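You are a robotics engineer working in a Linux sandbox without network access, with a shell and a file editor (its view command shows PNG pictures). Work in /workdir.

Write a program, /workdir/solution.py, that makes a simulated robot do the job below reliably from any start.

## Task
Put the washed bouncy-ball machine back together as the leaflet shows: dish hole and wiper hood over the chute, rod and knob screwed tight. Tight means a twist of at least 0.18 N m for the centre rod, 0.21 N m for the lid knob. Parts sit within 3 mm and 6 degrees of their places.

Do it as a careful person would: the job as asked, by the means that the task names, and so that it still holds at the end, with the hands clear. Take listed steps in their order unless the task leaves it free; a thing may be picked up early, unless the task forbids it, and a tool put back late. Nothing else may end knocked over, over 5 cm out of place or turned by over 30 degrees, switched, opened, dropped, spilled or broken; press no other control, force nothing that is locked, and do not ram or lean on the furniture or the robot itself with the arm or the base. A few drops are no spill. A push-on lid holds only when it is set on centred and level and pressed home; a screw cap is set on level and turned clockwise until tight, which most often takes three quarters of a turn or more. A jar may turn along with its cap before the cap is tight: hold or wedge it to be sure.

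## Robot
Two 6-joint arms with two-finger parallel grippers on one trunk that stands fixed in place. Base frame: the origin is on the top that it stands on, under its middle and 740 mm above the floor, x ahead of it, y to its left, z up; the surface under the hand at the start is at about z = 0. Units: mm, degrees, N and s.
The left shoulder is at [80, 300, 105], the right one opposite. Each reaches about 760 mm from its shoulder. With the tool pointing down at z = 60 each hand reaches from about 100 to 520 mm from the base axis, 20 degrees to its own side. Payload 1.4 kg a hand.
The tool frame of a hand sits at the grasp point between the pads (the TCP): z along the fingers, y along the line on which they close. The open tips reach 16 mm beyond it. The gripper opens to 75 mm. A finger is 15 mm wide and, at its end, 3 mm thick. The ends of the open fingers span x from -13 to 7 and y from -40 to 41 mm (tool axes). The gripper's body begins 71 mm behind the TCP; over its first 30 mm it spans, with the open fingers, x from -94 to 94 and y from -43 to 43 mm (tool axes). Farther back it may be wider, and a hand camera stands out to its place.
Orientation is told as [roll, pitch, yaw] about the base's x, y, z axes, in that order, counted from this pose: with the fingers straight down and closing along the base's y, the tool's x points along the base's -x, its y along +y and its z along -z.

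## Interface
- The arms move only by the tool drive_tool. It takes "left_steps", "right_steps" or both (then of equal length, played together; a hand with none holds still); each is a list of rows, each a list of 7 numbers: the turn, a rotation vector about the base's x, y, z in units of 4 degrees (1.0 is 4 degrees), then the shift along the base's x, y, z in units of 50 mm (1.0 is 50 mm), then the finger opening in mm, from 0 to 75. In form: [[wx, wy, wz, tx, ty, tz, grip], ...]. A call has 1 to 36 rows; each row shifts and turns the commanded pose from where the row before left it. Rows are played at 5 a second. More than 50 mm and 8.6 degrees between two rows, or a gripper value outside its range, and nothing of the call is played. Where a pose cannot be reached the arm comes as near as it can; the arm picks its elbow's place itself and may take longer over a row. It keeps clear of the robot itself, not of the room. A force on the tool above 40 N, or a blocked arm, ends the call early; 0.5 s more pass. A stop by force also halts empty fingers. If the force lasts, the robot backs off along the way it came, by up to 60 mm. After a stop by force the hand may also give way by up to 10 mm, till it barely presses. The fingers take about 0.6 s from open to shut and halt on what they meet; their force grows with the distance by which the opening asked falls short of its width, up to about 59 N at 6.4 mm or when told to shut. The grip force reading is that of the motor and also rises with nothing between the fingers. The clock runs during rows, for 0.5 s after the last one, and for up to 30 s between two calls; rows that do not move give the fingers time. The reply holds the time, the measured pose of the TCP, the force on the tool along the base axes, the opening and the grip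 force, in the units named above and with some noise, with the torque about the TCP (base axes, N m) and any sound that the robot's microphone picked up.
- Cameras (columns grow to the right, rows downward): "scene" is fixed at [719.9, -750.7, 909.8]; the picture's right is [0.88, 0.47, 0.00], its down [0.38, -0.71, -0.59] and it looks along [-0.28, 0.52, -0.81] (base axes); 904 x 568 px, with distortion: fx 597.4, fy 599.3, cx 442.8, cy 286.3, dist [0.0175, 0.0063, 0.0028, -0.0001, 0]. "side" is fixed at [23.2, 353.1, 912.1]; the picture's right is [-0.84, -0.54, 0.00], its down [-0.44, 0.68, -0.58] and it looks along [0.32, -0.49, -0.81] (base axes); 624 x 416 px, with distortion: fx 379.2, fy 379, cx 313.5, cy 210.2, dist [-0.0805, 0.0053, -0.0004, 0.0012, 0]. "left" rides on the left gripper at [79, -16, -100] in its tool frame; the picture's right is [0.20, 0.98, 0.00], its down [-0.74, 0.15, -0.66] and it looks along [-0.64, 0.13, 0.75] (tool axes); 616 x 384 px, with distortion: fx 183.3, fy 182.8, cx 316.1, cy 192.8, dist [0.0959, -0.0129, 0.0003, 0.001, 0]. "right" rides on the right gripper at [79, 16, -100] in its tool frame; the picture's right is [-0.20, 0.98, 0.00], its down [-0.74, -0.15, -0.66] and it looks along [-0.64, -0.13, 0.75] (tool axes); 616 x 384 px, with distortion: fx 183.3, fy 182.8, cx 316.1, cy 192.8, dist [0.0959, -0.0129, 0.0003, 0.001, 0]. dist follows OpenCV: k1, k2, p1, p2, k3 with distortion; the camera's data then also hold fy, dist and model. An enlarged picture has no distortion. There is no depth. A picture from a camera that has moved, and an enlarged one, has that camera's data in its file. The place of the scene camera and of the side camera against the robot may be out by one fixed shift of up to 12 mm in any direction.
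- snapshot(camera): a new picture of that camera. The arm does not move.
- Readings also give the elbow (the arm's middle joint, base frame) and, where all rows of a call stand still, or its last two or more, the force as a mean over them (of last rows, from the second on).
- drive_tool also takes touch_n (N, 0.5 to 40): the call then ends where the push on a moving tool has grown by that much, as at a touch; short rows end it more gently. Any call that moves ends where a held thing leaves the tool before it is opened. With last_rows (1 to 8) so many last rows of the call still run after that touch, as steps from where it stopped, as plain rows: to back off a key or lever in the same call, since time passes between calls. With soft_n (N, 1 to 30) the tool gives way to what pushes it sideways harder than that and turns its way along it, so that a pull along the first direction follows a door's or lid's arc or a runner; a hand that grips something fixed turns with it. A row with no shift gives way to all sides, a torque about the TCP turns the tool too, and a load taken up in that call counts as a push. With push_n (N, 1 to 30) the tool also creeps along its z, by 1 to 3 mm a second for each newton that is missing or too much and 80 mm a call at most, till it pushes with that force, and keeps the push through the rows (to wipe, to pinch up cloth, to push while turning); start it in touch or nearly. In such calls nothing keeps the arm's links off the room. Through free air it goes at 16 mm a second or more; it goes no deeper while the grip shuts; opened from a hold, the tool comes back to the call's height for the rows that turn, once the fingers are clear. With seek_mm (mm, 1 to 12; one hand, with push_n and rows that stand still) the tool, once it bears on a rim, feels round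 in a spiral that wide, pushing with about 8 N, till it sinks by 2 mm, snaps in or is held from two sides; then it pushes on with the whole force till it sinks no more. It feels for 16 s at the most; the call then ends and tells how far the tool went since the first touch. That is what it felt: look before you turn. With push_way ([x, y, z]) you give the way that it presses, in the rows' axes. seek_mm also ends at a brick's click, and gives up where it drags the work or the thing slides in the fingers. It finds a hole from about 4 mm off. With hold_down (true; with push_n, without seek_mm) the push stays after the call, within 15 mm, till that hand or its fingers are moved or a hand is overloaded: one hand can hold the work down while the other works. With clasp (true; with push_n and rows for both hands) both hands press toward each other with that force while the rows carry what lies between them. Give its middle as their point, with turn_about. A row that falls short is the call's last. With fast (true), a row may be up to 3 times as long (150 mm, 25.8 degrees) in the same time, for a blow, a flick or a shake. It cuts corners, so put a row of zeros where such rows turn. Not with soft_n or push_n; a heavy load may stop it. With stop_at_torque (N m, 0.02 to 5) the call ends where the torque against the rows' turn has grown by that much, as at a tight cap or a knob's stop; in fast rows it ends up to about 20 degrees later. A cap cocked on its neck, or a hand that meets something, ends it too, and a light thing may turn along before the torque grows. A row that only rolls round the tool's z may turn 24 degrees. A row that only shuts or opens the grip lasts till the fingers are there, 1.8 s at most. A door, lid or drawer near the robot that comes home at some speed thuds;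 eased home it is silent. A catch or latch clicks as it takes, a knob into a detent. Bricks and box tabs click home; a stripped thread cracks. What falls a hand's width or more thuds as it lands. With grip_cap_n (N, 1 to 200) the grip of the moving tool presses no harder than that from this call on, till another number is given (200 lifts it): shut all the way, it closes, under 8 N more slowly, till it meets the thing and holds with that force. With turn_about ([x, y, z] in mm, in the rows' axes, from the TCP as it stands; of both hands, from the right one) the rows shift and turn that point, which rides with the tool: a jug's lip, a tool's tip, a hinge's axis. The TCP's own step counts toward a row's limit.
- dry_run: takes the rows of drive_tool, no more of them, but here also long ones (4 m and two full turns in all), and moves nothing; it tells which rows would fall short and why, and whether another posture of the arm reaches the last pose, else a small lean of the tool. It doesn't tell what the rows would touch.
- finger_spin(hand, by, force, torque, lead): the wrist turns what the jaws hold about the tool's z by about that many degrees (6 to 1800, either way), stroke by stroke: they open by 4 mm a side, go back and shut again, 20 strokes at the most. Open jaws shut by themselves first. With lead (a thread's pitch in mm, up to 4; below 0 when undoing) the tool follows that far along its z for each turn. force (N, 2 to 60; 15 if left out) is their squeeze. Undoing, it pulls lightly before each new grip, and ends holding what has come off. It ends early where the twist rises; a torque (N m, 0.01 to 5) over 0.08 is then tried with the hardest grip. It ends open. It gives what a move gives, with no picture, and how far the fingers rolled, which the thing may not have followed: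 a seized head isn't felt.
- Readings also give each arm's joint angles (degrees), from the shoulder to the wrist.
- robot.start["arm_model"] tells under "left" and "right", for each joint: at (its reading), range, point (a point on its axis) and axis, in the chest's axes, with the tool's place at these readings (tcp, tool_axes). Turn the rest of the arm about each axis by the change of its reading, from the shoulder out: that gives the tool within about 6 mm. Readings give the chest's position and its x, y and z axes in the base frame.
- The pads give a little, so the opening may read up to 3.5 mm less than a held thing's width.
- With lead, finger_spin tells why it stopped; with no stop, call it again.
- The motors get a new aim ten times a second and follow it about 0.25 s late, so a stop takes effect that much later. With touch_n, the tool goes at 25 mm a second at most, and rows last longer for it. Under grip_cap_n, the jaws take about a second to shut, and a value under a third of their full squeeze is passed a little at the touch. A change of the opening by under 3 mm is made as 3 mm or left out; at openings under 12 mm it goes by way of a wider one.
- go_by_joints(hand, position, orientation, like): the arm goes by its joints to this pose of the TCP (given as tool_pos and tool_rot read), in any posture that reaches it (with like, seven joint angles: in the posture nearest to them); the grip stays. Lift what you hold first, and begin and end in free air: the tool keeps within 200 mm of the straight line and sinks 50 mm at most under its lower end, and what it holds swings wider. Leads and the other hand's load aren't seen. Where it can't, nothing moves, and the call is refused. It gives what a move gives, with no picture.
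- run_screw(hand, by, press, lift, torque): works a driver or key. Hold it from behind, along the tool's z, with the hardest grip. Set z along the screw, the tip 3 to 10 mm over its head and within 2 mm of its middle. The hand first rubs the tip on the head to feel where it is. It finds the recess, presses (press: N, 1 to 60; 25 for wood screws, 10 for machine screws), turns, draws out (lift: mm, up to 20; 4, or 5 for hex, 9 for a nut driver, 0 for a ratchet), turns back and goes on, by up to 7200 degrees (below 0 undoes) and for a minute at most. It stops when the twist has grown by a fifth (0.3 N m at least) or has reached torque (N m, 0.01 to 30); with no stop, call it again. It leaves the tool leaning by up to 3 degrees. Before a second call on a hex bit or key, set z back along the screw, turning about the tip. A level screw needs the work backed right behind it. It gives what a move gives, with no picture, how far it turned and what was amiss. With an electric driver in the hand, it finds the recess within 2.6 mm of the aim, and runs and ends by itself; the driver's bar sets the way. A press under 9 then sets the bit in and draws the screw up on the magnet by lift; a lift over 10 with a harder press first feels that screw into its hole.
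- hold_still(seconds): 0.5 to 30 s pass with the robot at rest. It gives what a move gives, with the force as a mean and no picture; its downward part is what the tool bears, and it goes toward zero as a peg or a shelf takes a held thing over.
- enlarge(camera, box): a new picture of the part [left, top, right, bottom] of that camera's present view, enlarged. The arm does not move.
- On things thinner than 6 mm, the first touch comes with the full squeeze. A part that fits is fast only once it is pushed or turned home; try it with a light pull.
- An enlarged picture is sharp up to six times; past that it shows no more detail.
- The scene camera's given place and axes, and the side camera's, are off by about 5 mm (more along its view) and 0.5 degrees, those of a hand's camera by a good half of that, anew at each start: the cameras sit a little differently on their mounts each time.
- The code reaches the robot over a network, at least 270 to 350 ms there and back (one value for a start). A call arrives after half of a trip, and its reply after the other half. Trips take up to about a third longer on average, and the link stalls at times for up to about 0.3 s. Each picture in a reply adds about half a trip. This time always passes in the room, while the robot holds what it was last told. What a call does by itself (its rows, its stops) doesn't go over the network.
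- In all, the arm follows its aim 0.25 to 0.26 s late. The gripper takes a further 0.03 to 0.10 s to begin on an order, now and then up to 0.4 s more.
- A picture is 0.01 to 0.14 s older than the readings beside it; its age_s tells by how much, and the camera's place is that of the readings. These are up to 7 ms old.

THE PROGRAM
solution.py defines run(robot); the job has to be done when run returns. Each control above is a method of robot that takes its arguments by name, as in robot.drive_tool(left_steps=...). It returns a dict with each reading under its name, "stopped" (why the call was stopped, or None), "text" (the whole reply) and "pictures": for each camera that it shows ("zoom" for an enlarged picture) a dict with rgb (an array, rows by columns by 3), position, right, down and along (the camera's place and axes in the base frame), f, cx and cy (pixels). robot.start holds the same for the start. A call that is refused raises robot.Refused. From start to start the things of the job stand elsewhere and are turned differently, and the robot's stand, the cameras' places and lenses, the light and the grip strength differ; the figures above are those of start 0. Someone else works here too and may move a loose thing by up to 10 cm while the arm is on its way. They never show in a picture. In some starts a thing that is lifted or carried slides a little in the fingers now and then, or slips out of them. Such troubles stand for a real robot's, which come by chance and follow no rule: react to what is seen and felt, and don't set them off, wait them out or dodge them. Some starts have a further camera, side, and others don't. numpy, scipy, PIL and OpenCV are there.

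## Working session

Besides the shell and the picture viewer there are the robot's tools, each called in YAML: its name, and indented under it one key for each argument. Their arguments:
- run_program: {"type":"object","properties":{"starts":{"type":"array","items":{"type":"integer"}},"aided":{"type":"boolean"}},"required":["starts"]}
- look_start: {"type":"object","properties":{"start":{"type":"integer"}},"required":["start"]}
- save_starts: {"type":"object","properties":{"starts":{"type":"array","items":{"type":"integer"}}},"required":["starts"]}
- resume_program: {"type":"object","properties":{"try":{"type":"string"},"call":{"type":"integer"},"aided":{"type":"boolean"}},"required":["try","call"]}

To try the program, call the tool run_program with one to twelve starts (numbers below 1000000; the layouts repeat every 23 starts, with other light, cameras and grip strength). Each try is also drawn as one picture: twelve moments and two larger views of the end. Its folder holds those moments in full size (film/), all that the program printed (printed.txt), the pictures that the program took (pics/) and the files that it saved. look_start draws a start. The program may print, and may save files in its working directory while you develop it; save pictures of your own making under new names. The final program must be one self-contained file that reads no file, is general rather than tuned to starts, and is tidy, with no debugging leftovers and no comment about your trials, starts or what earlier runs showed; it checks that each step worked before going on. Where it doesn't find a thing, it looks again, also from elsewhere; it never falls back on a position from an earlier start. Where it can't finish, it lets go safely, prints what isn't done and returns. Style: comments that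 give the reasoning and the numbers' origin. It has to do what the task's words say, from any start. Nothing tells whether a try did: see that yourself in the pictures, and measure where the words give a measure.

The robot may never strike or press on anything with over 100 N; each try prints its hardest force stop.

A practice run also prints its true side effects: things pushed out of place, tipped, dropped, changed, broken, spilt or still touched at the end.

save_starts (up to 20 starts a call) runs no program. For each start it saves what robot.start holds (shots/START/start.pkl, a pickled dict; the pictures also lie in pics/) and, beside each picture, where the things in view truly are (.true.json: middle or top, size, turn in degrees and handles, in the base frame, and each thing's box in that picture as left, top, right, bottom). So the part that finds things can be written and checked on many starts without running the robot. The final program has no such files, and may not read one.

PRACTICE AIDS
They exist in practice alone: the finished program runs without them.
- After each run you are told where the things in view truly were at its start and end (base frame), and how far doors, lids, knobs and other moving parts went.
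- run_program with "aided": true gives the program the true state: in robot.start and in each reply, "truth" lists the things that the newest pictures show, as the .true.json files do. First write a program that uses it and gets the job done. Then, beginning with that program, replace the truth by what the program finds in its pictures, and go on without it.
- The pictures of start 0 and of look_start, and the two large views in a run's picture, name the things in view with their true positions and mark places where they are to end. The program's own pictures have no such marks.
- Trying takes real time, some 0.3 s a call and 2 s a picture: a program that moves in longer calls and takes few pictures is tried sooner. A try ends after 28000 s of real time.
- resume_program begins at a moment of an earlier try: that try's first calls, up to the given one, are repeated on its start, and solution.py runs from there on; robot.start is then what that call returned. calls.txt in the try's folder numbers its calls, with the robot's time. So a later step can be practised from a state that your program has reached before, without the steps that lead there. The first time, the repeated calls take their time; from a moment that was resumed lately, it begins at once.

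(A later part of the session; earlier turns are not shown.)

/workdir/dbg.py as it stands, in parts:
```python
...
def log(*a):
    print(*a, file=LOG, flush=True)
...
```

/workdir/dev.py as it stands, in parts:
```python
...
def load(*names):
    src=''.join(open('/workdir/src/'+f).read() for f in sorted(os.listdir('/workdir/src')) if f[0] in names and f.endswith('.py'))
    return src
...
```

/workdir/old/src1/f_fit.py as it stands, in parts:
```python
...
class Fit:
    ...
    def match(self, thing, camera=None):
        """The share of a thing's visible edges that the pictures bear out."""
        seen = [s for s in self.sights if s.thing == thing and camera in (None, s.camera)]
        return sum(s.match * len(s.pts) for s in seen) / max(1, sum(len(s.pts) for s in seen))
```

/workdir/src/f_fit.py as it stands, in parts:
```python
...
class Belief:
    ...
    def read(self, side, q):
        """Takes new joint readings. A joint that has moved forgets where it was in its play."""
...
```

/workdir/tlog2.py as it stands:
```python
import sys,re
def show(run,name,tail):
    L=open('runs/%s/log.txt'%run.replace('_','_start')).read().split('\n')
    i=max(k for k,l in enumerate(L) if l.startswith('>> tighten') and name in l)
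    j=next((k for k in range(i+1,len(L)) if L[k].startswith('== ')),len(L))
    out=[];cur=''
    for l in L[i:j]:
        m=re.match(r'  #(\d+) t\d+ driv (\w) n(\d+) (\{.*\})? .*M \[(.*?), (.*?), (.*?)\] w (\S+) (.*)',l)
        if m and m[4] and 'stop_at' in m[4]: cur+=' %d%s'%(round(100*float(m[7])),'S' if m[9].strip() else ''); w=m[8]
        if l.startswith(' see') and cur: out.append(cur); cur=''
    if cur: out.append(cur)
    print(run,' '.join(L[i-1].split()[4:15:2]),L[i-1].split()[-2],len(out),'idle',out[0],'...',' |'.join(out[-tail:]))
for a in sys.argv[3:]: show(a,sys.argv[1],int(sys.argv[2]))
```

```bash
cd /workdir; for s in 170 163; do echo == $s; awk '/>> tighten.*knob/{f=1} f' runs/032_start$s/log.txt | grep -v '^ see' | tail -52 | cut -c1-260 | sed 's/stop_at_torque/sat/; s/the commanded pose is now.*//' ; done; cat src/i_rig.py
```

```text
== 170
  #951 t2464 driv l n7 {'sat': 0.6} [321.3, 58.9, 281.5] F [-2.9, -0.2, 0.4] M [-0.27, 0.11, 0.01] w 31.0  
  #952 t2466 driv l n7 {'sat': 0.6} [322.7, 58.5, 279.3] F [-1.7, -0.4, 0.2] M [-0.07, 0.27, 0.02] w 31.0  
  #953 t2468 driv l n3  [322.9, 58.3, 279.2] F [0.1, 0.8, -0.5] M [-0.01, 0.08, 0.0] w 49.7  
  #954 t2475 driv l n32  [310.9, 53.1, 282.9] F [0.0, -0.2, 1.4] M [-0.01, 0.02, -0.05] w 49.7  
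  #956 t2480 driv l n11  [311.9, 53.1, 284.9] F [1.0, -0.7, 1.5] M [0.02, 0.01, -0.03] w 49.7  
  #958 t2483 driv l n3  [312.2, 53.5, 284.8] F [0.3, -0.2, -0.3] M [0.02, -0.02, 0.0] w 31.0  
  #959 t2485 driv l n7 {'sat': 0.6} [314.0, 55.7, 285.5] F [-0.8, -1.6, 0.5] M [-0.15, -0.01, 0.09] w 31.0  
  #960 t2487 driv l n7 {'sat': 0.6} [315.6, 57.1, 285.4] F [0.5, -1.1, 0.3] M [0.05, 0.16, 0.08] w 31.0  
  #961 t2490 driv l n7 {'sat': 0.6} [317.7, 58.0, 284.9] F [-0.7, -1.0, 0.7] M [-0.04, 0.22, 0.1] w 30.6  
  #962 t2492 driv l n7 {'sat': 0.6} [319.6, 58.3, 283.5] F [-0.8, -1.7, 0.6] M [-0.25, 0.16, 0.05] w 30.6  
  #963 t2494 driv l n7 {'sat': 0.6} [321.5, 58.2, 281.6] F [-1.0, -0.4, 0.1] M [-0.18, 0.24, 0.04] w 30.6  
  #964 t2496 driv l n7 {'sat': 0.6} [322.9, 58.2, 279.0] F [-0.4, -1.9, 0.4] M [0.12, 0.27, 0.09] w 30.6  
  #965 t2498 driv l n3  [323.4, 57.9, 279.0] F [-0.1, 0.3, 0.8] M [-0.02, 0.02, 0.03] w 49.7  
  #966 t2505 driv l n32  [310.9, 53.6, 282.7] F [0.2, -2.2, 1.5] M [0.07, 0.0, -0.01] w 49.7  
  #968 t2508 driv l n3  [310.9, 53.4, 282.5] F [0.1, 1.6, 0.3] M [-0.02, -0.06, 0.08] w 31.0  
  #969 t2511 driv l n7 {'sat': 0.6} [313.3, 56.3, 283.2] F [-2.4, -1.6, 1.1] M [-0.17, -0.02, 0.15] w 31.0  
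  #970 t2513 driv l n7 {'sat': 0.6} [314.9, 58.0, 283.3] F [0.8, -3.4, 3.1] M [0.1, -0.02, 0.19] w 31.0  
  #971 t2516 driv l n7 {'sat': 0.6} [317.3, 58.7, 282.9] F [-0.4, -2.4, 0.7] M [-0.04, 0.1, 0.22] w 31.0  
  #972 t2519 driv l n7 {'sat': 0.6} [319.5, 59.5, 281.6] F [-2.2, -0.2, -0.8] M [-0.08, -0.03, 0.26] w 31.0  
  #973 t2521 driv l n3  [320.4, 59.5, 282.2] F [-2.5, -1.1, -1.7] M [0.01, 0.03, 0.15] w 49.0  
  #974 t2526 driv l n24  [311.1, 52.6, 282.9] F [0.4, 1.8, -3.4] M [0.0, 0.01, -0.01] w 49.0  
  #976 t2530 driv l n3  [311.2, 53.1, 283.3] F [1.0, 0.2, 0.9] M [-0.06, 0.13, -0.06] w 31.0  
  #977 t2532 driv l n7 {'sat': 0.6} [312.3, 54.4, 283.4] F [0.7, 2.4, -0.3] M [-0.05, -0.01, -0.16] w 31.0 stopped in row 4 (left hand): the torque grew by the amount asked; 
     TEXT stopped in row 4 (left hand): the torque grew by the amount asked; 
  #978 t2533 driv l n3  [312.7, 54.7, 283.3] F [0.5, 1.3, -1.1] M [0.0, 0.0, -0.07] w 49.0  
  #979 t2536 driv l n11  [312.7, 54.0, 283.2] F [0.4, -0.3, 1.3] M [0.03, 0.04, -0.03] w 49.0  
  #981 t2540 driv l n3  [312.8, 53.5, 283.1] F [0.6, 0.1, 0.6] M [-0.07, 0.02, 0.01] w 31.0  
  #982 t2542 driv l n7 {'sat': 0.6} [314.8, 54.6, 283.0] F [-0.8, -1.2, 4.0] M [0.01, -0.02, 0.04] w 31.0 stopped in row 3 (left hand): the torque grew by the amount asked; 
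     TEXT stopped in row 3 (left hand): the torque grew by the amount asked; 
  #983 t2543 driv l n3  [314.5, 54.4, 282.7] F [0.4, 0.7, -1.0] M [0.01, -0.01, -0.04] w 49.7  
  #984 t2546 driv l n10  [312.2, 52.5, 283.6] F [1.0, -2.0, 1.1] M [0.05, 0.01, -0.02] w 49.7  
  #986 t2549 driv l n3  [312.3, 52.9, 283.6] F [1.0, -1.9, 2.9] M [0.11, 0.09, 0.0] w 31.0  
  #987 t2552 driv l n7 {'sat': 0.6} [314.2, 54.2, 283.4] F [-0.4, 2.1, 0.3] M [0.05, 0.06, -0.13] w 31.0 stopped in row 4 (left hand): the torque grew by the amount asked; 
     TEXT stopped in row 4 (left hand): the torque grew by the amount asked; 
  #988 t2553 driv l n3  [314.5, 54.6, 283.4] F [0.3, 1.1, -0.9] M [0.02, -0.01, -0.06] w 49.7  
  #989 t2556 driv l n11  [312.9, 52.9, 283.8] F [1.1, -1.2, 0.8] M [0.06, 0.03, -0.06] w 49.7  
  #991 t2560 driv l n3  [312.7, 53.4, 282.7] F [0.3, 1.0, 0.2] M [-0.08, -0.02, -0.01] w 31.0  
  #992 t2562 driv l n7 {'sat': 0.6} [314.1, 53.8, 283.1] F [-0.1, 2.8, -0.7] M [0.01, 0.0, -0.21] w 30.6 stopped in row 4 (left hand): the torque grew by the amount asked; 
     TEXT stopped in row 4 (left hand): the torque grew by the amount asked; 
  #993 t2563 driv l n3  [314.5, 54.2, 283.0] F [0.5, 1.0, -0.6] M [-0.02, 0.0, -0.05] w 49.7  
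  #994 t2566 driv l n11  [312.6, 53.5, 283.5] F [1.0, -1.0, 0.1] M [-0.03, 0.0, -0.02] w 49.7  
  #995 t2569 driv l n10  [313.3, 55.0, 323.4] F [-0.4, 1.3, -1.8] M [-0.04, -0.03, -0.01] w 49.7  
   knob 
== state 0995 at call 995
>> next_leg #995
>> clear_off #995
  #996 t2571 driv l n4  [313.8, 55.8, 343.5] F [0.0, 1.6, -1.9] M [-0.06, 0.01, 0.02] w 49.7  
  #997 t2577 driv l n27  [180.4, 471.7, 397.4] F [-2.5, 2.1, 4.6] M [-0.06, 0.02, -0.08] w 49.7  
  #998 t2608 hold r n0 {'seconds': 30} [179.5, -471.9, 398.3] F [-0.9, -0.8, 0.2] M [-0.02, 0.02, 0.0] w 38.9  
  #999 t2639 hold r n0 {'seconds': 30} [179.5, -471.9, 398.3] F [-0.2, 0.6, 0.6] M [0.02, -0.02, -0.03] w 38.9  
  #1000 t2670 hold r n0 {'seconds': 30} [179.5, -471.9, 398.3] F [0.2, -0.2, -0.8] M [0.01, -0.03, 0.0] w 38.9  
  #1001 t2700 hold r n0 {'seconds': 30} [179.5, -472.0, 398.3] F [1.4, 0.4, -1.0] M [0.02, -0.04, -0.03] w 38.9  
== 163
  #1016 t2687 driv l n7 {'sat': 0.6} [275.9, -9.6, 283.1] F [-1.4, -0.5, -0.7] M [0.0, 0.27, 0.07] w 30.7  
  #1017 t2690 driv l n7 {'sat': 0.6} [277.4, -8.7, 282.7] F [-1.1, -0.4, -1.5] M [-0.19, 0.2, 0.06] w 30.7  
  #1018 t2692 driv l n7 {'sat': 0.6} [279.6, -8.0, 281.9] F [-1.3, -0.3, -1.8] M [-0.09, 0.1, 0.09] w 30.7  
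  #1019 t2693 driv l n3  [280.3, -8.0, 282.2] F [-1.3, 0.1, -1.5] M [0.01, -0.01, 0.04] w 49.9  
  #1020 t2701 driv l n32  [271.5, -17.5, 280.3] F [0.6, -1.2, 1.3] M [0.05, 0.04, -0.05] w 49.9  
  #1022 t2706 driv l n10  [272.2, -17.6, 279.6] F [0.1, -0.6, 0.3] M [0.06, 0.04, 0.02] w 49.9  
  #1024 t2709 driv l n3  [273.2, -16.4, 279.2] F [0.0, -1.1, 0.0] M [0.15, -0.04, -0.01] w 30.7  
  #1025 t2711 driv l n7 {'sat': 0.6} [273.8, -14.6, 280.7] F [-0.5, -1.2, 0.4] M [-0.05, -0.09, 0.15] w 30.7  
  #1026 t2714 driv l n7 {'sat': 0.6} [274.1, -13.2, 282.2] F [-1.5, -0.6, 1.6] M [-0.23, -0.06, 0.2] w 30.7  
  #1027 t2716 driv l n7 {'sat': 0.6} [274.9, -11.4, 282.6] F [-1.4, -1.2, -0.5] M [-0.09, 0.05, 0.21] w 30.7  
  #1028 t2720 driv l n7 {'sat': 0.6} [276.2, -9.6, 282.6] F [-1.5, -0.5, -1.8] M [-0.13, 0.2, 0.32] w 31.0  
  #1029 t2721 driv l n3  [276.3, -9.4, 283.0] F [-0.4, -0.2, 0.1] M [0.01, 0.02, 0.07] w 49.9  
  #1030 t2727 driv l n24  [272.5, -18.9, 280.0] F [0.6, -2.0, 1.3] M [-0.02, 0.01, -0.03] w 49.9  
  #1032 t2732 driv l n10  [272.1, -17.5, 277.7] F [0.1, -0.8, 0.1] M [0.02, 0.02, -0.02] w 49.9  
  #1034 t2736 driv l n11  [271.9, -16.9, 279.3] F [-0.3, -1.5, 0.6] M [0.02, 0.01, 0.0] w 49.9  
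  #1036 t2740 driv l n3  [271.8, -16.9, 279.3] F [0.8, -1.8, 0.6] M [0.1, 0.1, -0.02] w 31.0  
  #1037 t2742 driv l n7 {'sat': 0.6} [272.7, -15.4, 280.1] F [0.1, 2.7, 0.1] M [0.0, -0.03, -0.08] w 31.0 stopped in row 5 (left hand): the torque grew by the amount asked; 
     TEXT stopped in row 5 (left hand): the torque grew by the amount asked; 
  #1038 t2744 driv l n3  [272.7, -15.5, 280.2] F [-0.4, 1.1, 0.0] M [0.0, 0.0, -0.07] w 49.0  
  #1039 t2747 driv l n12  [273.5, -16.9, 279.1] F [0.4, -1.4, 1.5] M [0.03, 0.02, -0.05] w 49.0  
  #1041 t2750 driv l n3  [273.2, -17.4, 279.1] F [2.4, -1.0, -0.6] M [0.02, -0.01, -0.08] w 30.7  
  #1042 t2754 driv l n7 {'sat': 0.6} [275.2, -15.9, 280.5] F [-0.2, -2.1, -0.2] M [-0.16, 0.07, 0.34] w 31.0  
  #1043 t2757 driv l n7 {'sat': 0.6} [275.5, -14.4, 282.0] F [-1.2, -0.3, -1.0] M [-0.26, 0.12, 0.24] w 30.7  
  #1044 t2760 driv l n7 {'sat': 0.6} [276.6, -13.7, 282.4] F [-0.6, -2.1, -0.5] M [-0.2, 0.08, 0.29] w 31.0  
  #1045 t2763 driv l n7 {'sat': 0.6} [276.9, -10.8, 282.5] F [-1.6, -0.2, -2.9] M [-0.11, 0.04, 0.27] w 31.0  
  #1046 t2764 driv l n3  [277.4, -10.8, 282.7] F [-1.2, 0.4, -2.4] M [-0.09, 0.02, 0.03] w 49.0  
  #1047 t2770 driv l n24  [272.6, -18.9, 278.8] F [0.5, -0.9, 1.6] M [0.04, 0.02, -0.02] w 49.0  
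  #1049 t2775 driv l n11  [272.9, -17.6, 279.7] F [0.9, -1.5, 0.5] M [0.04, 0.05, 0.04] w 49.0  
  #1051 t2778 driv l n3  [272.8, -16.9, 279.2] F [-0.2, -0.5, 0.0] M [0.05, -0.01, 0.03] w 31.0  
  #1052 t2782 driv l n7 {'sat': 0.6} [274.9, -15.5, 280.6] F [-0.1, -2.3, 0.7] M [-0.14, 0.1, 0.24] w 31.0  
  #1053 t2785 driv l n7 {'sat': 0.6} [275.0, -14.2, 282.1] F [0.1, -2.3, 1.7] M [-0.07, 0.1, 0.22] w 31.0  
  #1054 t2788 driv l n7 {'sat': 0.6} [276.6, -14.0, 282.5] F [-0.7, -1.3, -1.7] M [-0.28, 0.14, 0.3] w 31.0  
  #1055 t2792 driv l n7 {'sat': 0.6} [276.6, -10.3, 282.6] F [-0.5, -1.8, -2.0] M [-0.11, 0.13, 0.25] w 31.0  
  #1056 t2793 driv l n3  [277.3, -9.6, 282.2] F [-1.6, -0.3, -1.5] M [-0.03, 0.01, 0.1] w 49.0  
  #1057 t2799 driv l n24  [271.7, -18.5, 278.7] F [0.2, -0.9, 0.7] M [0.03, 0.05, 0.0] w 49.0  
  #1059 t2804 driv l n11  [271.9, -17.2, 279.5] F [0.5, -2.0, 1.0] M [0.02, 0.05, -0.01] w 49.0  
  #1061 t2807 driv l n3  [271.7, -17.0, 279.5] F [0.4, -0.7, 0.5] M [0.08, 0.1, -0.02] w 31.0  
  #1062 t2809 driv l n7 {'sat': 0.6} [275.4, -16.5, 280.4] F [-0.7, 0.8, 1.0] M [-0.1, -0.03, -0.1] w 30.7 stopped in row 5 (left hand): the torque grew by the amount asked; 
     TEXT stopped in row 5 (left hand): the torque grew by the amount asked; 
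  #1063 t2811 driv l n3  [275.4, -16.4, 280.6] F [0.4, 0.7, -0.5] M [0.0, 0.02, -0.02] w 49.9  
  #1064 t2814 driv l n12  [273.2, -17.3, 279.4] F [-0.1, -1.1, 2.0] M [0.03, 0.03, -0.05] w 49.9  
  #1065 t2817 driv l n10  [273.5, -15.6, 319.6] F [0.0, 2.1, -1.9] M [-0.04, 0.04, -0.03] w 49.9  
   knob 
== state 1065 at call 1065
>> next_leg #1065
>> clear_off #1065
  #1066 t2819 driv l n4  [273.4, -14.6, 339.7] F [0.7, 2.4, -2.0] M [-0.03, -0.02, 0.0] w 49.9  
  #1067 t2826 driv l n32  [180.9, 470.1, 396.3] F [0.6, -0.1, -0.5] M [-0.01, 0.04, 0.02] w 49.9  
  #1068 t2857 hold r n0 {'seconds': 30} [179.9, -472.2, 397.3] F [-0.1, 0.0, 1.1] M [-0.02, 0.02, -0.03] w 38.1  
  #1069 t2888 hold r n0 {'seconds': 30} [179.9, -472.2, 397.3] F [0.1, 0.1, 0.0] M [-0.02, 0.0, -0.01] w 38.1  
  #1070 t2919 hold r n0 {'seconds': 30} [179.9, -472.2, 397.3] F [-0.1, -0.1, 0.1] M [0.02, 0.04, -0.03] w 38.1  
  #1071 t2950 hold r n0 {'seconds': 30} [179.9, -472.2, 397.3] F [-0.5, -0.2, -0.3] M [0.02, -0.03, -0.08] w 38.1  


# ---------------------------------------------------------------- the robot

class Trouble(Exception):
    """A step did not work out."""


class Moved(Trouble):
    """A thing was found in a new place, so the plan is out of date."""


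def ease(count):
    return (1 - np.cos(np.pi * np.arange(1, count + 1) / count)) / 2


class Rig:
    """The arms and cameras. All poses that go in and out are true ones, not readings."""

    def __init__(self, robot):
        self.robot, self.belief, self.rng = robot, Belief(), np.random.default_rng(0)
        self.lenses, self.mounts = robot.start["pictures"], {side: [] for side in SIDES}
        self.aim = {side: tool_of(side, robot.start) for side in SIDES}
        self.lag = {side: np.zeros(6) for side in SIDES}
        self.held = None  # the leg under way, while its part is in the hand
        self.grip = {side: float(np.clip(robot.start[side + "_width"], 0, 75)) for side in SIDES}
        self.take(robot.start)
        for camera, picture in self.lenses.items():
            told = View(camera, picture).told
            # The spreads are the mounting errors that the task names.
            if camera in SIDES:
                self.belief.add(camera + " eye", inv(self.aim[camera]) @ told, spread(0.2, 0.2, 3.2, 3.2), camera)
            else:
                self.belief.add(camera + " eye", told, spread(0.5, 0.5, 8, 8))

    def take(self, reply):
        self.reply = reply
        for side in SIDES:
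            self.belief.read(side, solve_joints(side, tool_of(side, reply))[0])
            self.belief.shapes[side] = make_fingers(round(self.width(side)))

    def width(self, side):
        return self.reply[side + "_width"]

    def wrench(self, side):
        return np.r_[self.reply[side + "_wrist_torque"], self.reply[side + "_force"]]

    def holds(self, side):
        return self.held is not None and self.held.side == side

    def frames(self, side):
        return self.belief.linkage(side).frames(self.belief.q[side])

    def joints(self, side, T):
        q, room = self.belief.linkage(side).joints(T)
        if np.min(room) < 0:
            raise Trouble("out of the %s arm's reach" % side)
        return q

    # Rows count from the commanded pose (the aim), which the robot doesn't tell, so it is tracked here.

    def aim_for(self, side, q, press=0.0):
        """The aim under which the arm rests at q, its load borne, or pressed down by that many N."""
        if self.holds(side):
            centre = chain(side, q)[6][:3, :3] @ apply(self.belief.value[self.held.name], self.held.part.shape.middle)
            force = UP * (self.held.part.weight - press)
            q = q + give(side, q, np.r_[np.cross(centre, force) / 1000, force])
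        return twisted(chain(side, q)[6], self.lag[side])

    def note_lag(self, side):
        """At rest in free air: friction leaves the arm a little off its goal, so aim off by as much."""
        miss = twist_to(self.aim_for(side, self.belief.q[side]), self.aim[side])
        self.lag[side] = self.lag[side] + miss * (0.9 if norm(miss[3:]) > 2.5 else 0.6)

    def play(self, side, aims, **options):
        """Sends the aim through these poses, one a row. Returns why it was stopped, or None."""
        way = [self.aim[side]]
        for T in aims:
            start, d = way[-1], twist_to(way[-1], T)
            count = int(max(norm(d[:3]) / 8, norm(d[3:]) / 45)) + 1  # within the limits of a row
            way += [twisted(start, d * (k + 1) / count) for k in range(count)]
        rows = [[*map(float, twist_to(a, b) / [4, 4, 4, 50, 50, 50]), self.grip[side]] for a, b in zip(way, way[1:])]
        for i in range(0, len(rows), 36):
            try:
                self.take(self.robot.drive_tool(**{side + "_steps": rows[i:i + 36]}, **options))
            except self.robot.Refused as refusal:
                raise Trouble("a move was refused: %s" % refusal) from None
            self.aim[side] = way[min(i + 36, len(rows))]
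            stopped = self.reply["stopped"] or ("out of reach" if "out of reach" in self.reply["text"] else None)
            if stopped:
                # The aim is then left about where the tool got to.
                self.aim[side] = self.aim_for(side, self.belief.q[side])
                return stopped
        return None

    def move(self, side, stretches, free=True, press=0.0, **options):
        """Goes through lists of joint angles, halting after each so that the lagging arm cuts no corner."""
        off, aims = twist_to(self.aim_for(side, self.belief.q[side], press), self.aim[side]), []
        for qs in stretches:
            aims += [twisted(self.aim_for(side, q, press), off * (1 - t)) for q, t in zip(qs, ease(len(qs)))]
            aims, off = aims + aims[-1:], np.zeros(6)
        stopped = self.play(side, aims, **options)
        if free and not stopped:
            self.note_lag(side)
        return stopped

    def glide(self, side, *goals, pace=8.0, **options):
        """Straight lines through these poses, at about pace mm a row, easing in and out."""
        stretches = []
        for start, T in zip((self.belief.pose(side), *goals), goals):
            d = twist_to(start, T)
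            shares = ease(int(max(norm(d[3:]) / pace, norm(d[:3]) / 4)) + 3)
            stretches.append(self.joints(side, np.array([twisted(start, d * t) for t in shares])))
        stopped = self.move(side, stretches, **options)
        if stopped:
            raise Trouble("the %s hand was stopped: %s" % (side, stopped))

    def follow(self, side, corners):
        """Straight lines in joint angles; slower with a load."""
        stretches = []
        for a, b in zip(corners, corners[1:]):
            fine = chain(side, np.linspace(a, b, 20))[6]
            rates = np.array([twist_to(A, B) for A, B in zip(fine, fine[1:])]) * 19
            rows = max(np.linalg.norm(rates[:, 3:], axis=1).max() / 28, np.linalg.norm(rates[:, :3], axis=1).max() / 4.8)
            stretches.append(a + np.outer(ease(int(rows * (1.4 if self.holds(side) else 1)) + 3), b - a))
        return self.move(side, stretches)

    def set_grip(self, side, opening, **options):
        self.grip[side] = float(opening)
        self.play(side, [self.aim[side]] * 3, **options)

    def photo(self, camera, X=None):
        """An enlarged picture that holds the points X, or the whole view."""
        lens, belief = self.lenses[camera], self.belief
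        size = np.array(lens["rgb"].shape[1::-1], float)
        low, high = np.zeros(2), size
        if X is not None:
            x = apply(inv(belief.pose(camera + " eye")), X)
            x = np.clip(x[:, :2] / np.maximum(x[:, 2:], 10), -1.5, 1.5)
            k1, k2 = lens.get("dist", (0, 0))[:2]
            r2 = (x * x).sum(1, keepdims=True)
            uv = np.clip(x * (1 + k1 * r2 + k2 * r2 ** 2) * lens["f"] + [lens["cx"], lens["cy"]], 0, size)
            half = np.clip(((uv.max(0) - uv.min(0) + 8) / size).max(), 1 / 6, 1) * size / 2
            middle = np.clip((uv.max(0) + uv.min(0)) / 2, half, size - half)
            low, high = middle - half, middle + half
        reply = self.robot.enlarge(camera=camera, box=[int(round(v)) for v in (*low, *high)])
        view = View(camera + " eye", reply["pictures"]["zoom"])
        if camera in SIDES:
            # The arm creeps on a little after its last reading, which the picture's pose tells.
            self.mounts[camera].append(inv(tool_of(camera, self.reply)) @ view.told)
            belief.read(camera, solve_joints(camera, view.told @ inv(np.mean(self.mounts[camera], 0)))[0])
        return self.masked(view)

    def masked(self, view):
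        """Tells a view where it was taken from and what the robot hides in it."""
        view.T, balls = self.belief.pose(view.camera), [TRUNK + [0, 0, 0, 4]]
        for side in SIDES:
            frames = self.frames(side)
            hand = carried(frames[6], hand_balls(side, 75)[2 * len(FINGER):])
            balls += [carried(frames[k], b) for k, b in LINK_BALLS.items()]
            # A camera's own bracket hides nothing.
            balls.append(hand[np.linalg.norm(hand[:, :3] - view.T[:3, 3], axis=1) > hand[:, 3] + 65])
        view.arms = np.vstack(balls)
        return view
```

```bash
cd /workdir; cat > /tmp/t.py <<'EOF'
import sys,re,pickle,glob,numpy as np
for d in sorted(glob.glob('runs/025_*')):
    L=open(d+'/log.txt').read().split('\n')
    marks={}
    for i,l in enumerate(L):
        m=re.match(r'>> (release|tighten|pick) #(\d+) (rod|knob|globe)',l)
        if m: marks[m[1],m[3]]=int(m[2]); 
        if m and (m[1],m[3])==('tighten','knob'): i0=i
    if ('tighten','knob') not in marks: continue
    k=marks['release','knob']
    S=[(int(f[-8:-4]),pickle.load(open(f,'rb'))[3]) for f in sorted(glob.glob(d+'/v/*.pkl')) if int(f[-8:-4])>=k]
    kn=np.r_[0,np.cumsum(-((np.diff([t['knob']['yaw'] for n,t in S])+300)%360-300))]
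    ev=[(n,'[k%d z%d]'%(q,t['wiper']['centre'][2]-140)) for (n,t),q in zip(S,kn)]
    for l in L[i0:]:
        m=re.match(r'  #(\d+) t\d+ driv (\w) n(\d+) (\{.*\})? .*M \[(.*?), (.*?), (.*?)\] w (\S+) (.*)',l)
        if m and m[4] and 'stop_at' in m[4]: ev.append((int(m[1]),'%d%s'%(round(100*float(m[7])),'S' if m[9].strip() else '')))
    ev.sort()
    n0=[n for (n,t),q in zip(S,kn) if q>1150][0]
    out=[]
    for n,s in ev:
        if n>=n0 and (not out or s!=out[-1] or s[0]!='['): out.append(s)
    print(d[5:],' '.join(out))
EOF
python3 - < /tmp/t.py; for s in 154 159 162; do python3 tlog2.py knob 6 029_$s; done;  for s in 151 152 155 157 158 160 161; do python3 tlog2.py knob 7 029_$s; done
```

```text
025_start103 [k1192 z1] 5 7 9 10 13 6 [k1281 z1] 7 8 19 19 15 22 [k1368 z2] 35 30 26 28 [k1414 z2] 31 31 41 33 [k1444 z2] -9S [k1444 z2] -9S [k1444 z2] -25S [k1446 z2] 23 32 25 36 [k1450 z2] -8S [k1450 z2] -13S [k1450 z2] 3S [k1450 z2] -2S [k1450 z2] -6S [k1450 z2] -14S [k1450 z2] -8S [k1450 z2] -14S [k1450 z2] -8S [k1450 z2] -8S [k1450 z2] -6S [k1451 z2] -1S [k1451 z2] -3S [k1451 z2] -9S [k1451 z2] 2S [k1451 z2] -5S [k1451 z2] 30 40 40 33 [k1453 z2] -8S [k1453 z2] 2S [k1453 z2] -11S [k1454 z2] 11S [k1454 z2] 10S [k1454 z2] 32 40 32 34 [k1456 z2] 2S [k1456 z2] -1S [k1456 z2] -2S [k1457 z2] 28 34 38 27 [k1458 z2] -2S [k1459 z2] 0S [k1459 z2] 1S [k1459 z2] 35 29 35 43 [k1461 z2] 31 29 73 72 [k1462 z2] 58 45 64 62
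025_start104 [k1205 z1] 8 5 5 5 10 8 [k1293 z1] 10 22 20 27 18 [k1365 z2] 20 23 32 35 [k1407 z2] 24 38 44 21 [k1423 z2] 32 36 20 40 [k1438 z2] 27 38 32 30 [k1442 z2] 21 35 29 35
025_start105 [k1179 z1] 4 6 8 16 -1 [k1244 z1] 12 10 8 8 9 [k1307 z2] 16 8 11 22 9 [k1369 z2] 19 18 22 29 [k1412 z2] 24 23 35 59 [k1458 z2] 30 65 53 76 [k1458 z2] 37 67 41 52 [k1458 z2] 43 62 49 43
025_start106 [k1193 z1] 8 6 10 8 8 7 [k1282 z1] 14 14 19 14 [k1340 z2] 13 31 24 26 [k1396 z2] 29 21 26 22 [k1418 z2] 34 22 26 31 [k1425 z2] 20 27 27 31 [k1426 z2] 22 25 30 22
025_start111 [k1183 z1] 7 8 8 -1 5 11 [k1273 z1] 12 9 13 19 23 25 [k1359 z2] 19 20 26 36 [k1415 z2] 24 26 30 24 [k1439 z2] 24 26 28 32 [k1441 z2] 20 35 30 30 [k1444 z2] 36 67 21 26 [k1446 z2]
025_start113 [k1192 z1] 8 9 10 3 -1 7 [k1282 z1] 10 14 18 23 14 [k1356 z2] 27 23 37 38 [k1412 z2] 17 38 44 41 [k1443 z2] 28 31 23 45 [k1445 z2] 28 34 30 43 [k1447 z2] 33 41 45 41
025_start92 [k1199 z1] 8 8 11 4 6 12 [k1290 z1] 6 17 18 18 25 [k1364 z2] 24 29 35 28 [k1417 z2] 0S [k1422 z2] -5S [k1428 z2] 37 32 25 32 [k1441 z2] 25 36 25 30 [k1442 z2] 21 37 31 28 [k1444 z2] 24 44 28 29
025_start99 [k1200 z1] 12 8 4 17 0 9 [k1290 z1] 10 19 11 39 12 19 [k1378 z2] 26 29 23 16 [k1434 z2] 1S [k1434 z2] -2S [k1434 z2] -8S [k1434 z2] -7S [k1435 z2] -14S [k1435 z2] -13S [k1435 z2] -10S [k1435 z2] -6S [k1435 z2] -10S [k1435 z2] -12S [k1435 z2] -4S [k1435 z2] -8S [k1435 z2] -11S [k1435 z2] -1S [k1435 z2] -12S [k1436 z2] -11S [k1436 z2] -7S [k1436 z2] -13S [k1436 z2] -7S [k1436 z2] -5S [k1437 z2] -15S [k1437 z2] -13S [k1437 z2] -13S [k1438 z2] -2S [k1438 z2] -20S [k1438 z2] -10S [k1438 z2] -9S [k1438 z2] -9S [k1438 z2] -12S [k1438 z2] -13S [k1439 z2] -11S [k1439 z2] 28 23 23 31 [k1445 z2] 34 25 28 25 [k1447 z2] 26 24 30 26 [k1452 z2] 27 21 32 33
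029_154 n27 -471.6, F 0.3, M -0.02, w 31 idle  -2 3 -1 2 2 6 ...  -13S | -55S | 2S | -8S | -16S | 23 23 39 33
029_159 n23 -473.6, F 0.4, M 0.01, w 27 idle  1 1 10 2 6 3 2 1 ...  34 29 37 26 | -16S | 24 23 30 22 | -7S | -7S | 32 27 36 23
029_162 n25 -471.1, F -0.6, M 0.0, w 33 idle  6 4 5 2 0 5 ...  25 35 37 31 | -15S | -12S | 25 37 37 18 | -11S | -1S
029_151 left 12 68 7 31.4 2.1 65 27 idle  2 3 2 2 5 ...  9 5 7 7 12 | 12 10 15 15 18 | 19 13 28 26 | 23 25 22 17 | 31 27 13 26 | 46 19 10 30 23 | 20 29 14 22
029_152 left 11 60 7 31.4 1.8 90 21 idle  6 2 5 4 5 6 ...  5 6 11 4 10 13 | 9 14 11 17 15 19 | 33 27 20 52 | 18 22 30 26 | 26 28 22 22 | 16 24 33 28 | 18 27 30 25
029_155 left 11 60 7 31.4 1.8 90 31 idle  5 2 4 2 -4 4 ...  -19S | -13S | -14S | -6S | 10S | 34 30 28 31 | 25 48 47 37
029_157 right 11 60 7 31.4 1.8 90 21 idle  0 2 2 1 5 -1 ...  10 11 2 6 5 11 | 12 12 13 25 | 18 14 27 33 | 26 26 19 29 | 18 26 28 25 | 24 13 35 19 | 28 21 33 29
029_158 left 11 60 7 31.4 1.8 90 21 idle  -3 1 2 5 4 9 ...  9 7 9 7 10 6 | 11 16 26 17 21 | 19 23 28 32 | 18 35 24 45 | 21 34 30 30 | 22 29 32 22 | 33 27 34 31
029_160 n25 471.7, F -0.1, M 0.04, w 21 idle  4 4 2 4 4 1 ...  5 0 5 5 14 12 | 17 13 7 21 19 | 17 15 24 24 | 23 30 19 20 | 23 30 27 28 | 24 27 26 18 | 21 27 21 23
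029_161 n17 -471.9, F 1.1, M -0.01, w 20 idle  3 -1 0 4 2 5 ...  2 8 5 1 9 7 | 6 13 8 2 9 11 | 2 13 6 4 9 6 | 7 7 6 13 13 21 | 24 35 25 31 | 23 41 19 26 | 32 36 36 32
```

```bash
cd /workdir; cat > /tmp/t.py <<'EOF'
import sys,re,pickle,glob,numpy as np
for d in sorted(glob.glob('runs/025_*'))+['runs/023_start72','runs/023_start69','runs/023_start71']:
    L=open(d+'/log.txt').read().split('\n')
    marks={}
    for i,l in enumerate(L):
        m=re.match(r'>> (release|tighten|pick) #(\d+) (rod|knob|globe)',l)
        if m: marks[m[1],m[3]]=int(m[2]); 
    if ('tighten','knob') not in marks: continue
    k=marks['release','knob']
    S=[(int(f[-8:-4]),pickle.load(open(f,'rb'))[3]) for f in sorted(glob.glob(d+'/v/*.pkl')) if int(f[-8:-4])>=k]
    kn=np.r_[0,np.cumsum(-((np.diff([t['knob']['yaw'] for n,t in S])+300)%360-300))]
    out=[];last=None
    for (n,t),q in zip(S,kn):
        key=(t['knob']['centre'][2],*t['knob']['foot_top_z'],t['lid']['centre'][2],*t['lid']['foot_top_z'],t['rod']['centre'][2],*t['rod']['foot_top_z'],t['wiper']['centre'][2],t['lid']['yaw'],t['globe']['yaw'])
        if q>1000 and key!=last: out.append('k%d '%q+'%d(%d-%d) L%d(%d-%d) R%d(%d-%d) w%d ly%d gy%d'%key)
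        last=key if q>1000 else None
    print(d[5:],'\n   '+'\n   '.join(out[:8]))
EOF
python3 - < /tmp/t.py; for s in 154 159 162 155; do python3 tlog2.py knob 22 029_$s; done
```

```text
025_start103 
   k1012 266(257-276) L240(224-256) R211(153-268) w141 ly-119 gy96
   k1102 266(256-276) L240(224-256) R211(153-268) w141 ly-119 gy96
   k1192 266(256-275) L240(224-256) R211(153-268) w141 ly-119 gy96
   k1281 265(256-275) L240(224-256) R211(153-268) w141 ly-119 gy96
   k1368 265(256-275) L240(224-256) R211(153-269) w142 ly-119 gy96
   k1444 265(256-275) L240(224-256) R211(153-269) w142 ly-120 gy96
   k1453 265(256-275) L240(224-256) R211(153-269) w142 ly-120 gy95
025_start104 
   k1024 266(257-276) L240(224-256) R211(153-268) w141 ly167 gy-39
   k1115 266(256-276) L240(224-256) R211(153-268) w141 ly167 gy-39
   k1205 266(256-275) L240(224-256) R211(153-268) w141 ly167 gy-39
   k1293 265(256-275) L240(224-256) R211(153-268) w141 ly167 gy-39
   k1365 265(256-275) L240(224-256) R211(153-269) w142 ly167 gy-39
   k1423 265(256-275) L240(224-256) R211(153-269) w142 ly167 gy-40
025_start105 
   k1052 266(256-276) L240(224-256) R211(153-268) w141 ly-174 gy-50
   k1244 266(256-275) L240(224-256) R211(153-268) w141 ly-174 gy-50
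   k1307 265(256-275) L240(224-256) R211(153-268) w142 ly-174 gy-50
   k1369 265(256-275) L240(224-256) R211(153-269) w142 ly-174 gy-50
   k1412 265(256-275) L240(224-256) R211(153-269) w142 ly-174 gy-51
025_start106 
   k1013 266(257-276) L240(224-256) R211(153-268) w141 ly154 gy151
   k1103 266(256-276) L240(224-256) R211(153-268) w141 ly154 gy151
   k1193 266(256-275) L240(224-256) R211(153-268) w141 ly154 gy151
   k1282 265(256-275) L240(224-256) R211(153-268) w141 ly154 gy151
   k1340 265(256-275) L240(224-256) R211(153-268) w142 ly154 gy151
   k1396 265(256-275) L240(224-256) R211(153-269) w142 ly154 gy151
   k1426 265(256-275) L240(224-256) R211(153-269) w142 ly154 gy150
025_start111 
   k1004 266(257-276) L240(224-256) R211(153-268) w141 ly152 gy80
   k1094 266(256-276) L240(224-256) R211(153-268) w141 ly152 gy80
   k1273 265(256-275) L240(224-256) R211(153-268) w141 ly152 gy80
   k1359 265(256-275) L240(224-256) R211(153-269) w142 ly152 gy80
025_start113 
   k1013 266(257-276) L240(224-256) R211(153-268) w141 ly91 gy-154
   k1103 266(256-276) L240(224-256) R211(153-268) w141 ly91 gy-154
   k1192 266(256-275) L240(224-256) R211(153-268) w141 ly91 gy-154
   k1282 265(256-275) L240(224-256) R211(153-268) w141 ly91 gy-154
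   k1356 265(256-275) L240(224-256) R211(153-269) w142 ly91 gy-154
   k1412 265(256-275) L240(224-256) R211(153-269) w142 ly90 gy-154
025_start92 
   k1017 266(257-276) L240(224-256) R211(153-268) w141 ly41 gy-71
   k1107 266(256-276) L240(224-256) R211(153-268) w141 ly41 gy-71
   k1199 266(256-275) L240(224-256) R211(153-268) w141 ly41 gy-71
   k1290 265(256-275) L240(224-256) R211(153-268) w141 ly40 gy-71
   k1364 265(256-275) L240(224-256) R211(153-269) w142 ly40 gy-71
025_start99 
   k1020 266(257-276) L240(224-256) R211(153-268) w141 ly-114 gy21
   k1110 266(256-276) L240(224-256) R211(153-268) w141 ly-114 gy21
   k1200 266(256-275) L240(224-256) R211(153-268) w141 ly-114 gy20
   k1290 265(256-275) L240(224-256) R211(153-268) w141 ly-114 gy20
   k1378 265(256-275) L240(224-256) R211(153-269) w142 ly-114 gy20
   k1435 265(256-275) L240(224-256) R211(153-269) w142 ly-115 gy20
023_start72 
   k1011 268(258-278) L240(224-256) R211(153-268) w142 ly-122 gy32
   k1100 268(258-277) L240(224-256) R211(153-268) w142 ly-122 gy32
   k1189 267(258-277) L240(224-256) R211(153-268) w142 ly-122 gy32
   k1279 267(257-277) L240(224-256) R211(153-268) w142 ly-122 gy32
   k1457 266(257-276) L240(224-256) R211(153-268) w142 ly-122 gy32
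   k1546 266(256-276) L240(224-256) R211(153-268) w142 ly-122 gy32
   k1725 266(256-275) L240(224-256) R211(153-268) w142 ly-122 gy32
   k1805 265(256-275) L240(224-256) R211(153-268) w142 ly-122 gy32
023_start69 
   k1019 267(257-276) L240(224-256) R211(153-269) w142 ly57 gy-72
   k1108 266(256-276) L240(224-256) R211(153-269) w142 ly57 gy-72
   k1287 266(256-275) L240(224-256) R211(153-269) w142 ly57 gy-72
   k1376 265(256-275) L240(224-256) R211(153-269) w142 ly57 gy-72
   k1519 265(256-275) L240(224-256) R211(154-269) w142 ly57 gy-72
023_start71 
   k1003 267(257-276) L240(224-256) R211(153-268) w142 ly27 gy8
   k1092 266(256-276) L240(224-256) R211(153-268) w142 ly27 gy8
   k1272 266(256-275) L240(224-256) R211(153-268) w142 ly27 gy8
   k1360 265(256-275) L240(224-256) R211(153-269) w142 ly27 gy8
029_154 n27 -471.6, F 0.3, M -0.02, w 31 idle  -2 3 -1 2 2 6 ...  6 7 | 10 6 | 11 2 | 3 3 | 9 11 4 2 4 4 | 3 1 9 4 6 7 | 11 15 23 32 24 | 24 44 31 33 | -9S | -7S | -11S | -11S | -9S | -9S | 26 16 37 29 | 26 24 26 47 | -13S | -55S | 2S | -8S | -16S | 23 23 39 33
029_159 n23 -473.6, F 0.4, M 0.01, w 27 idle  1 1 10 2 6 3 2 1 ...  6 7 | 12 3 | 3 6 | 10 4 | 4 7 | 13 3 11 12 10 10 6 6 | 0 9 12 12 13 18 23 28 | 24 21 29 38 | -13S | -7S | -13S | -14S | -11S | -15S | -24S | -4S | 34 29 37 26 | -16S | 24 23 30 22 | -7S | -7S | 32 27 36 23
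029_162 n25 -471.1, F -0.6, M 0.0, w 33 idle  6 4 5 2 0 5 ...  8 2 | 6 0 4 12 4 6 | 5 7 11 13 6 7 | 5 8 4 6 5 11 | 13 10 19 17 27 | 24 51 42 42 | -6S | -21S | -12S | -9S | -11S | -15S | -12S | -16S | 13 22 38 26 | -11S | 25 35 37 31 | -15S | -12S | 25 37 37 18 | -11S | -1S
029_155 left 11 60 7 31.4 1.8 90 31 idle  5 2 4 2 -4 4 ...  8 1 | 7 4 | -2 6 | 4 -2 | 2 10 11 5 7 7 | 10 6 6 3 3 4 | 13 11 12 12 12 14 | 20 28 25 28 | 25 24 28 29 | -17S | -13S | -3S | -13S | -20S | -22S | -19S | -13S | -14S | -6S | 10S | 34 30 28 31 | 25 48 47 37
```

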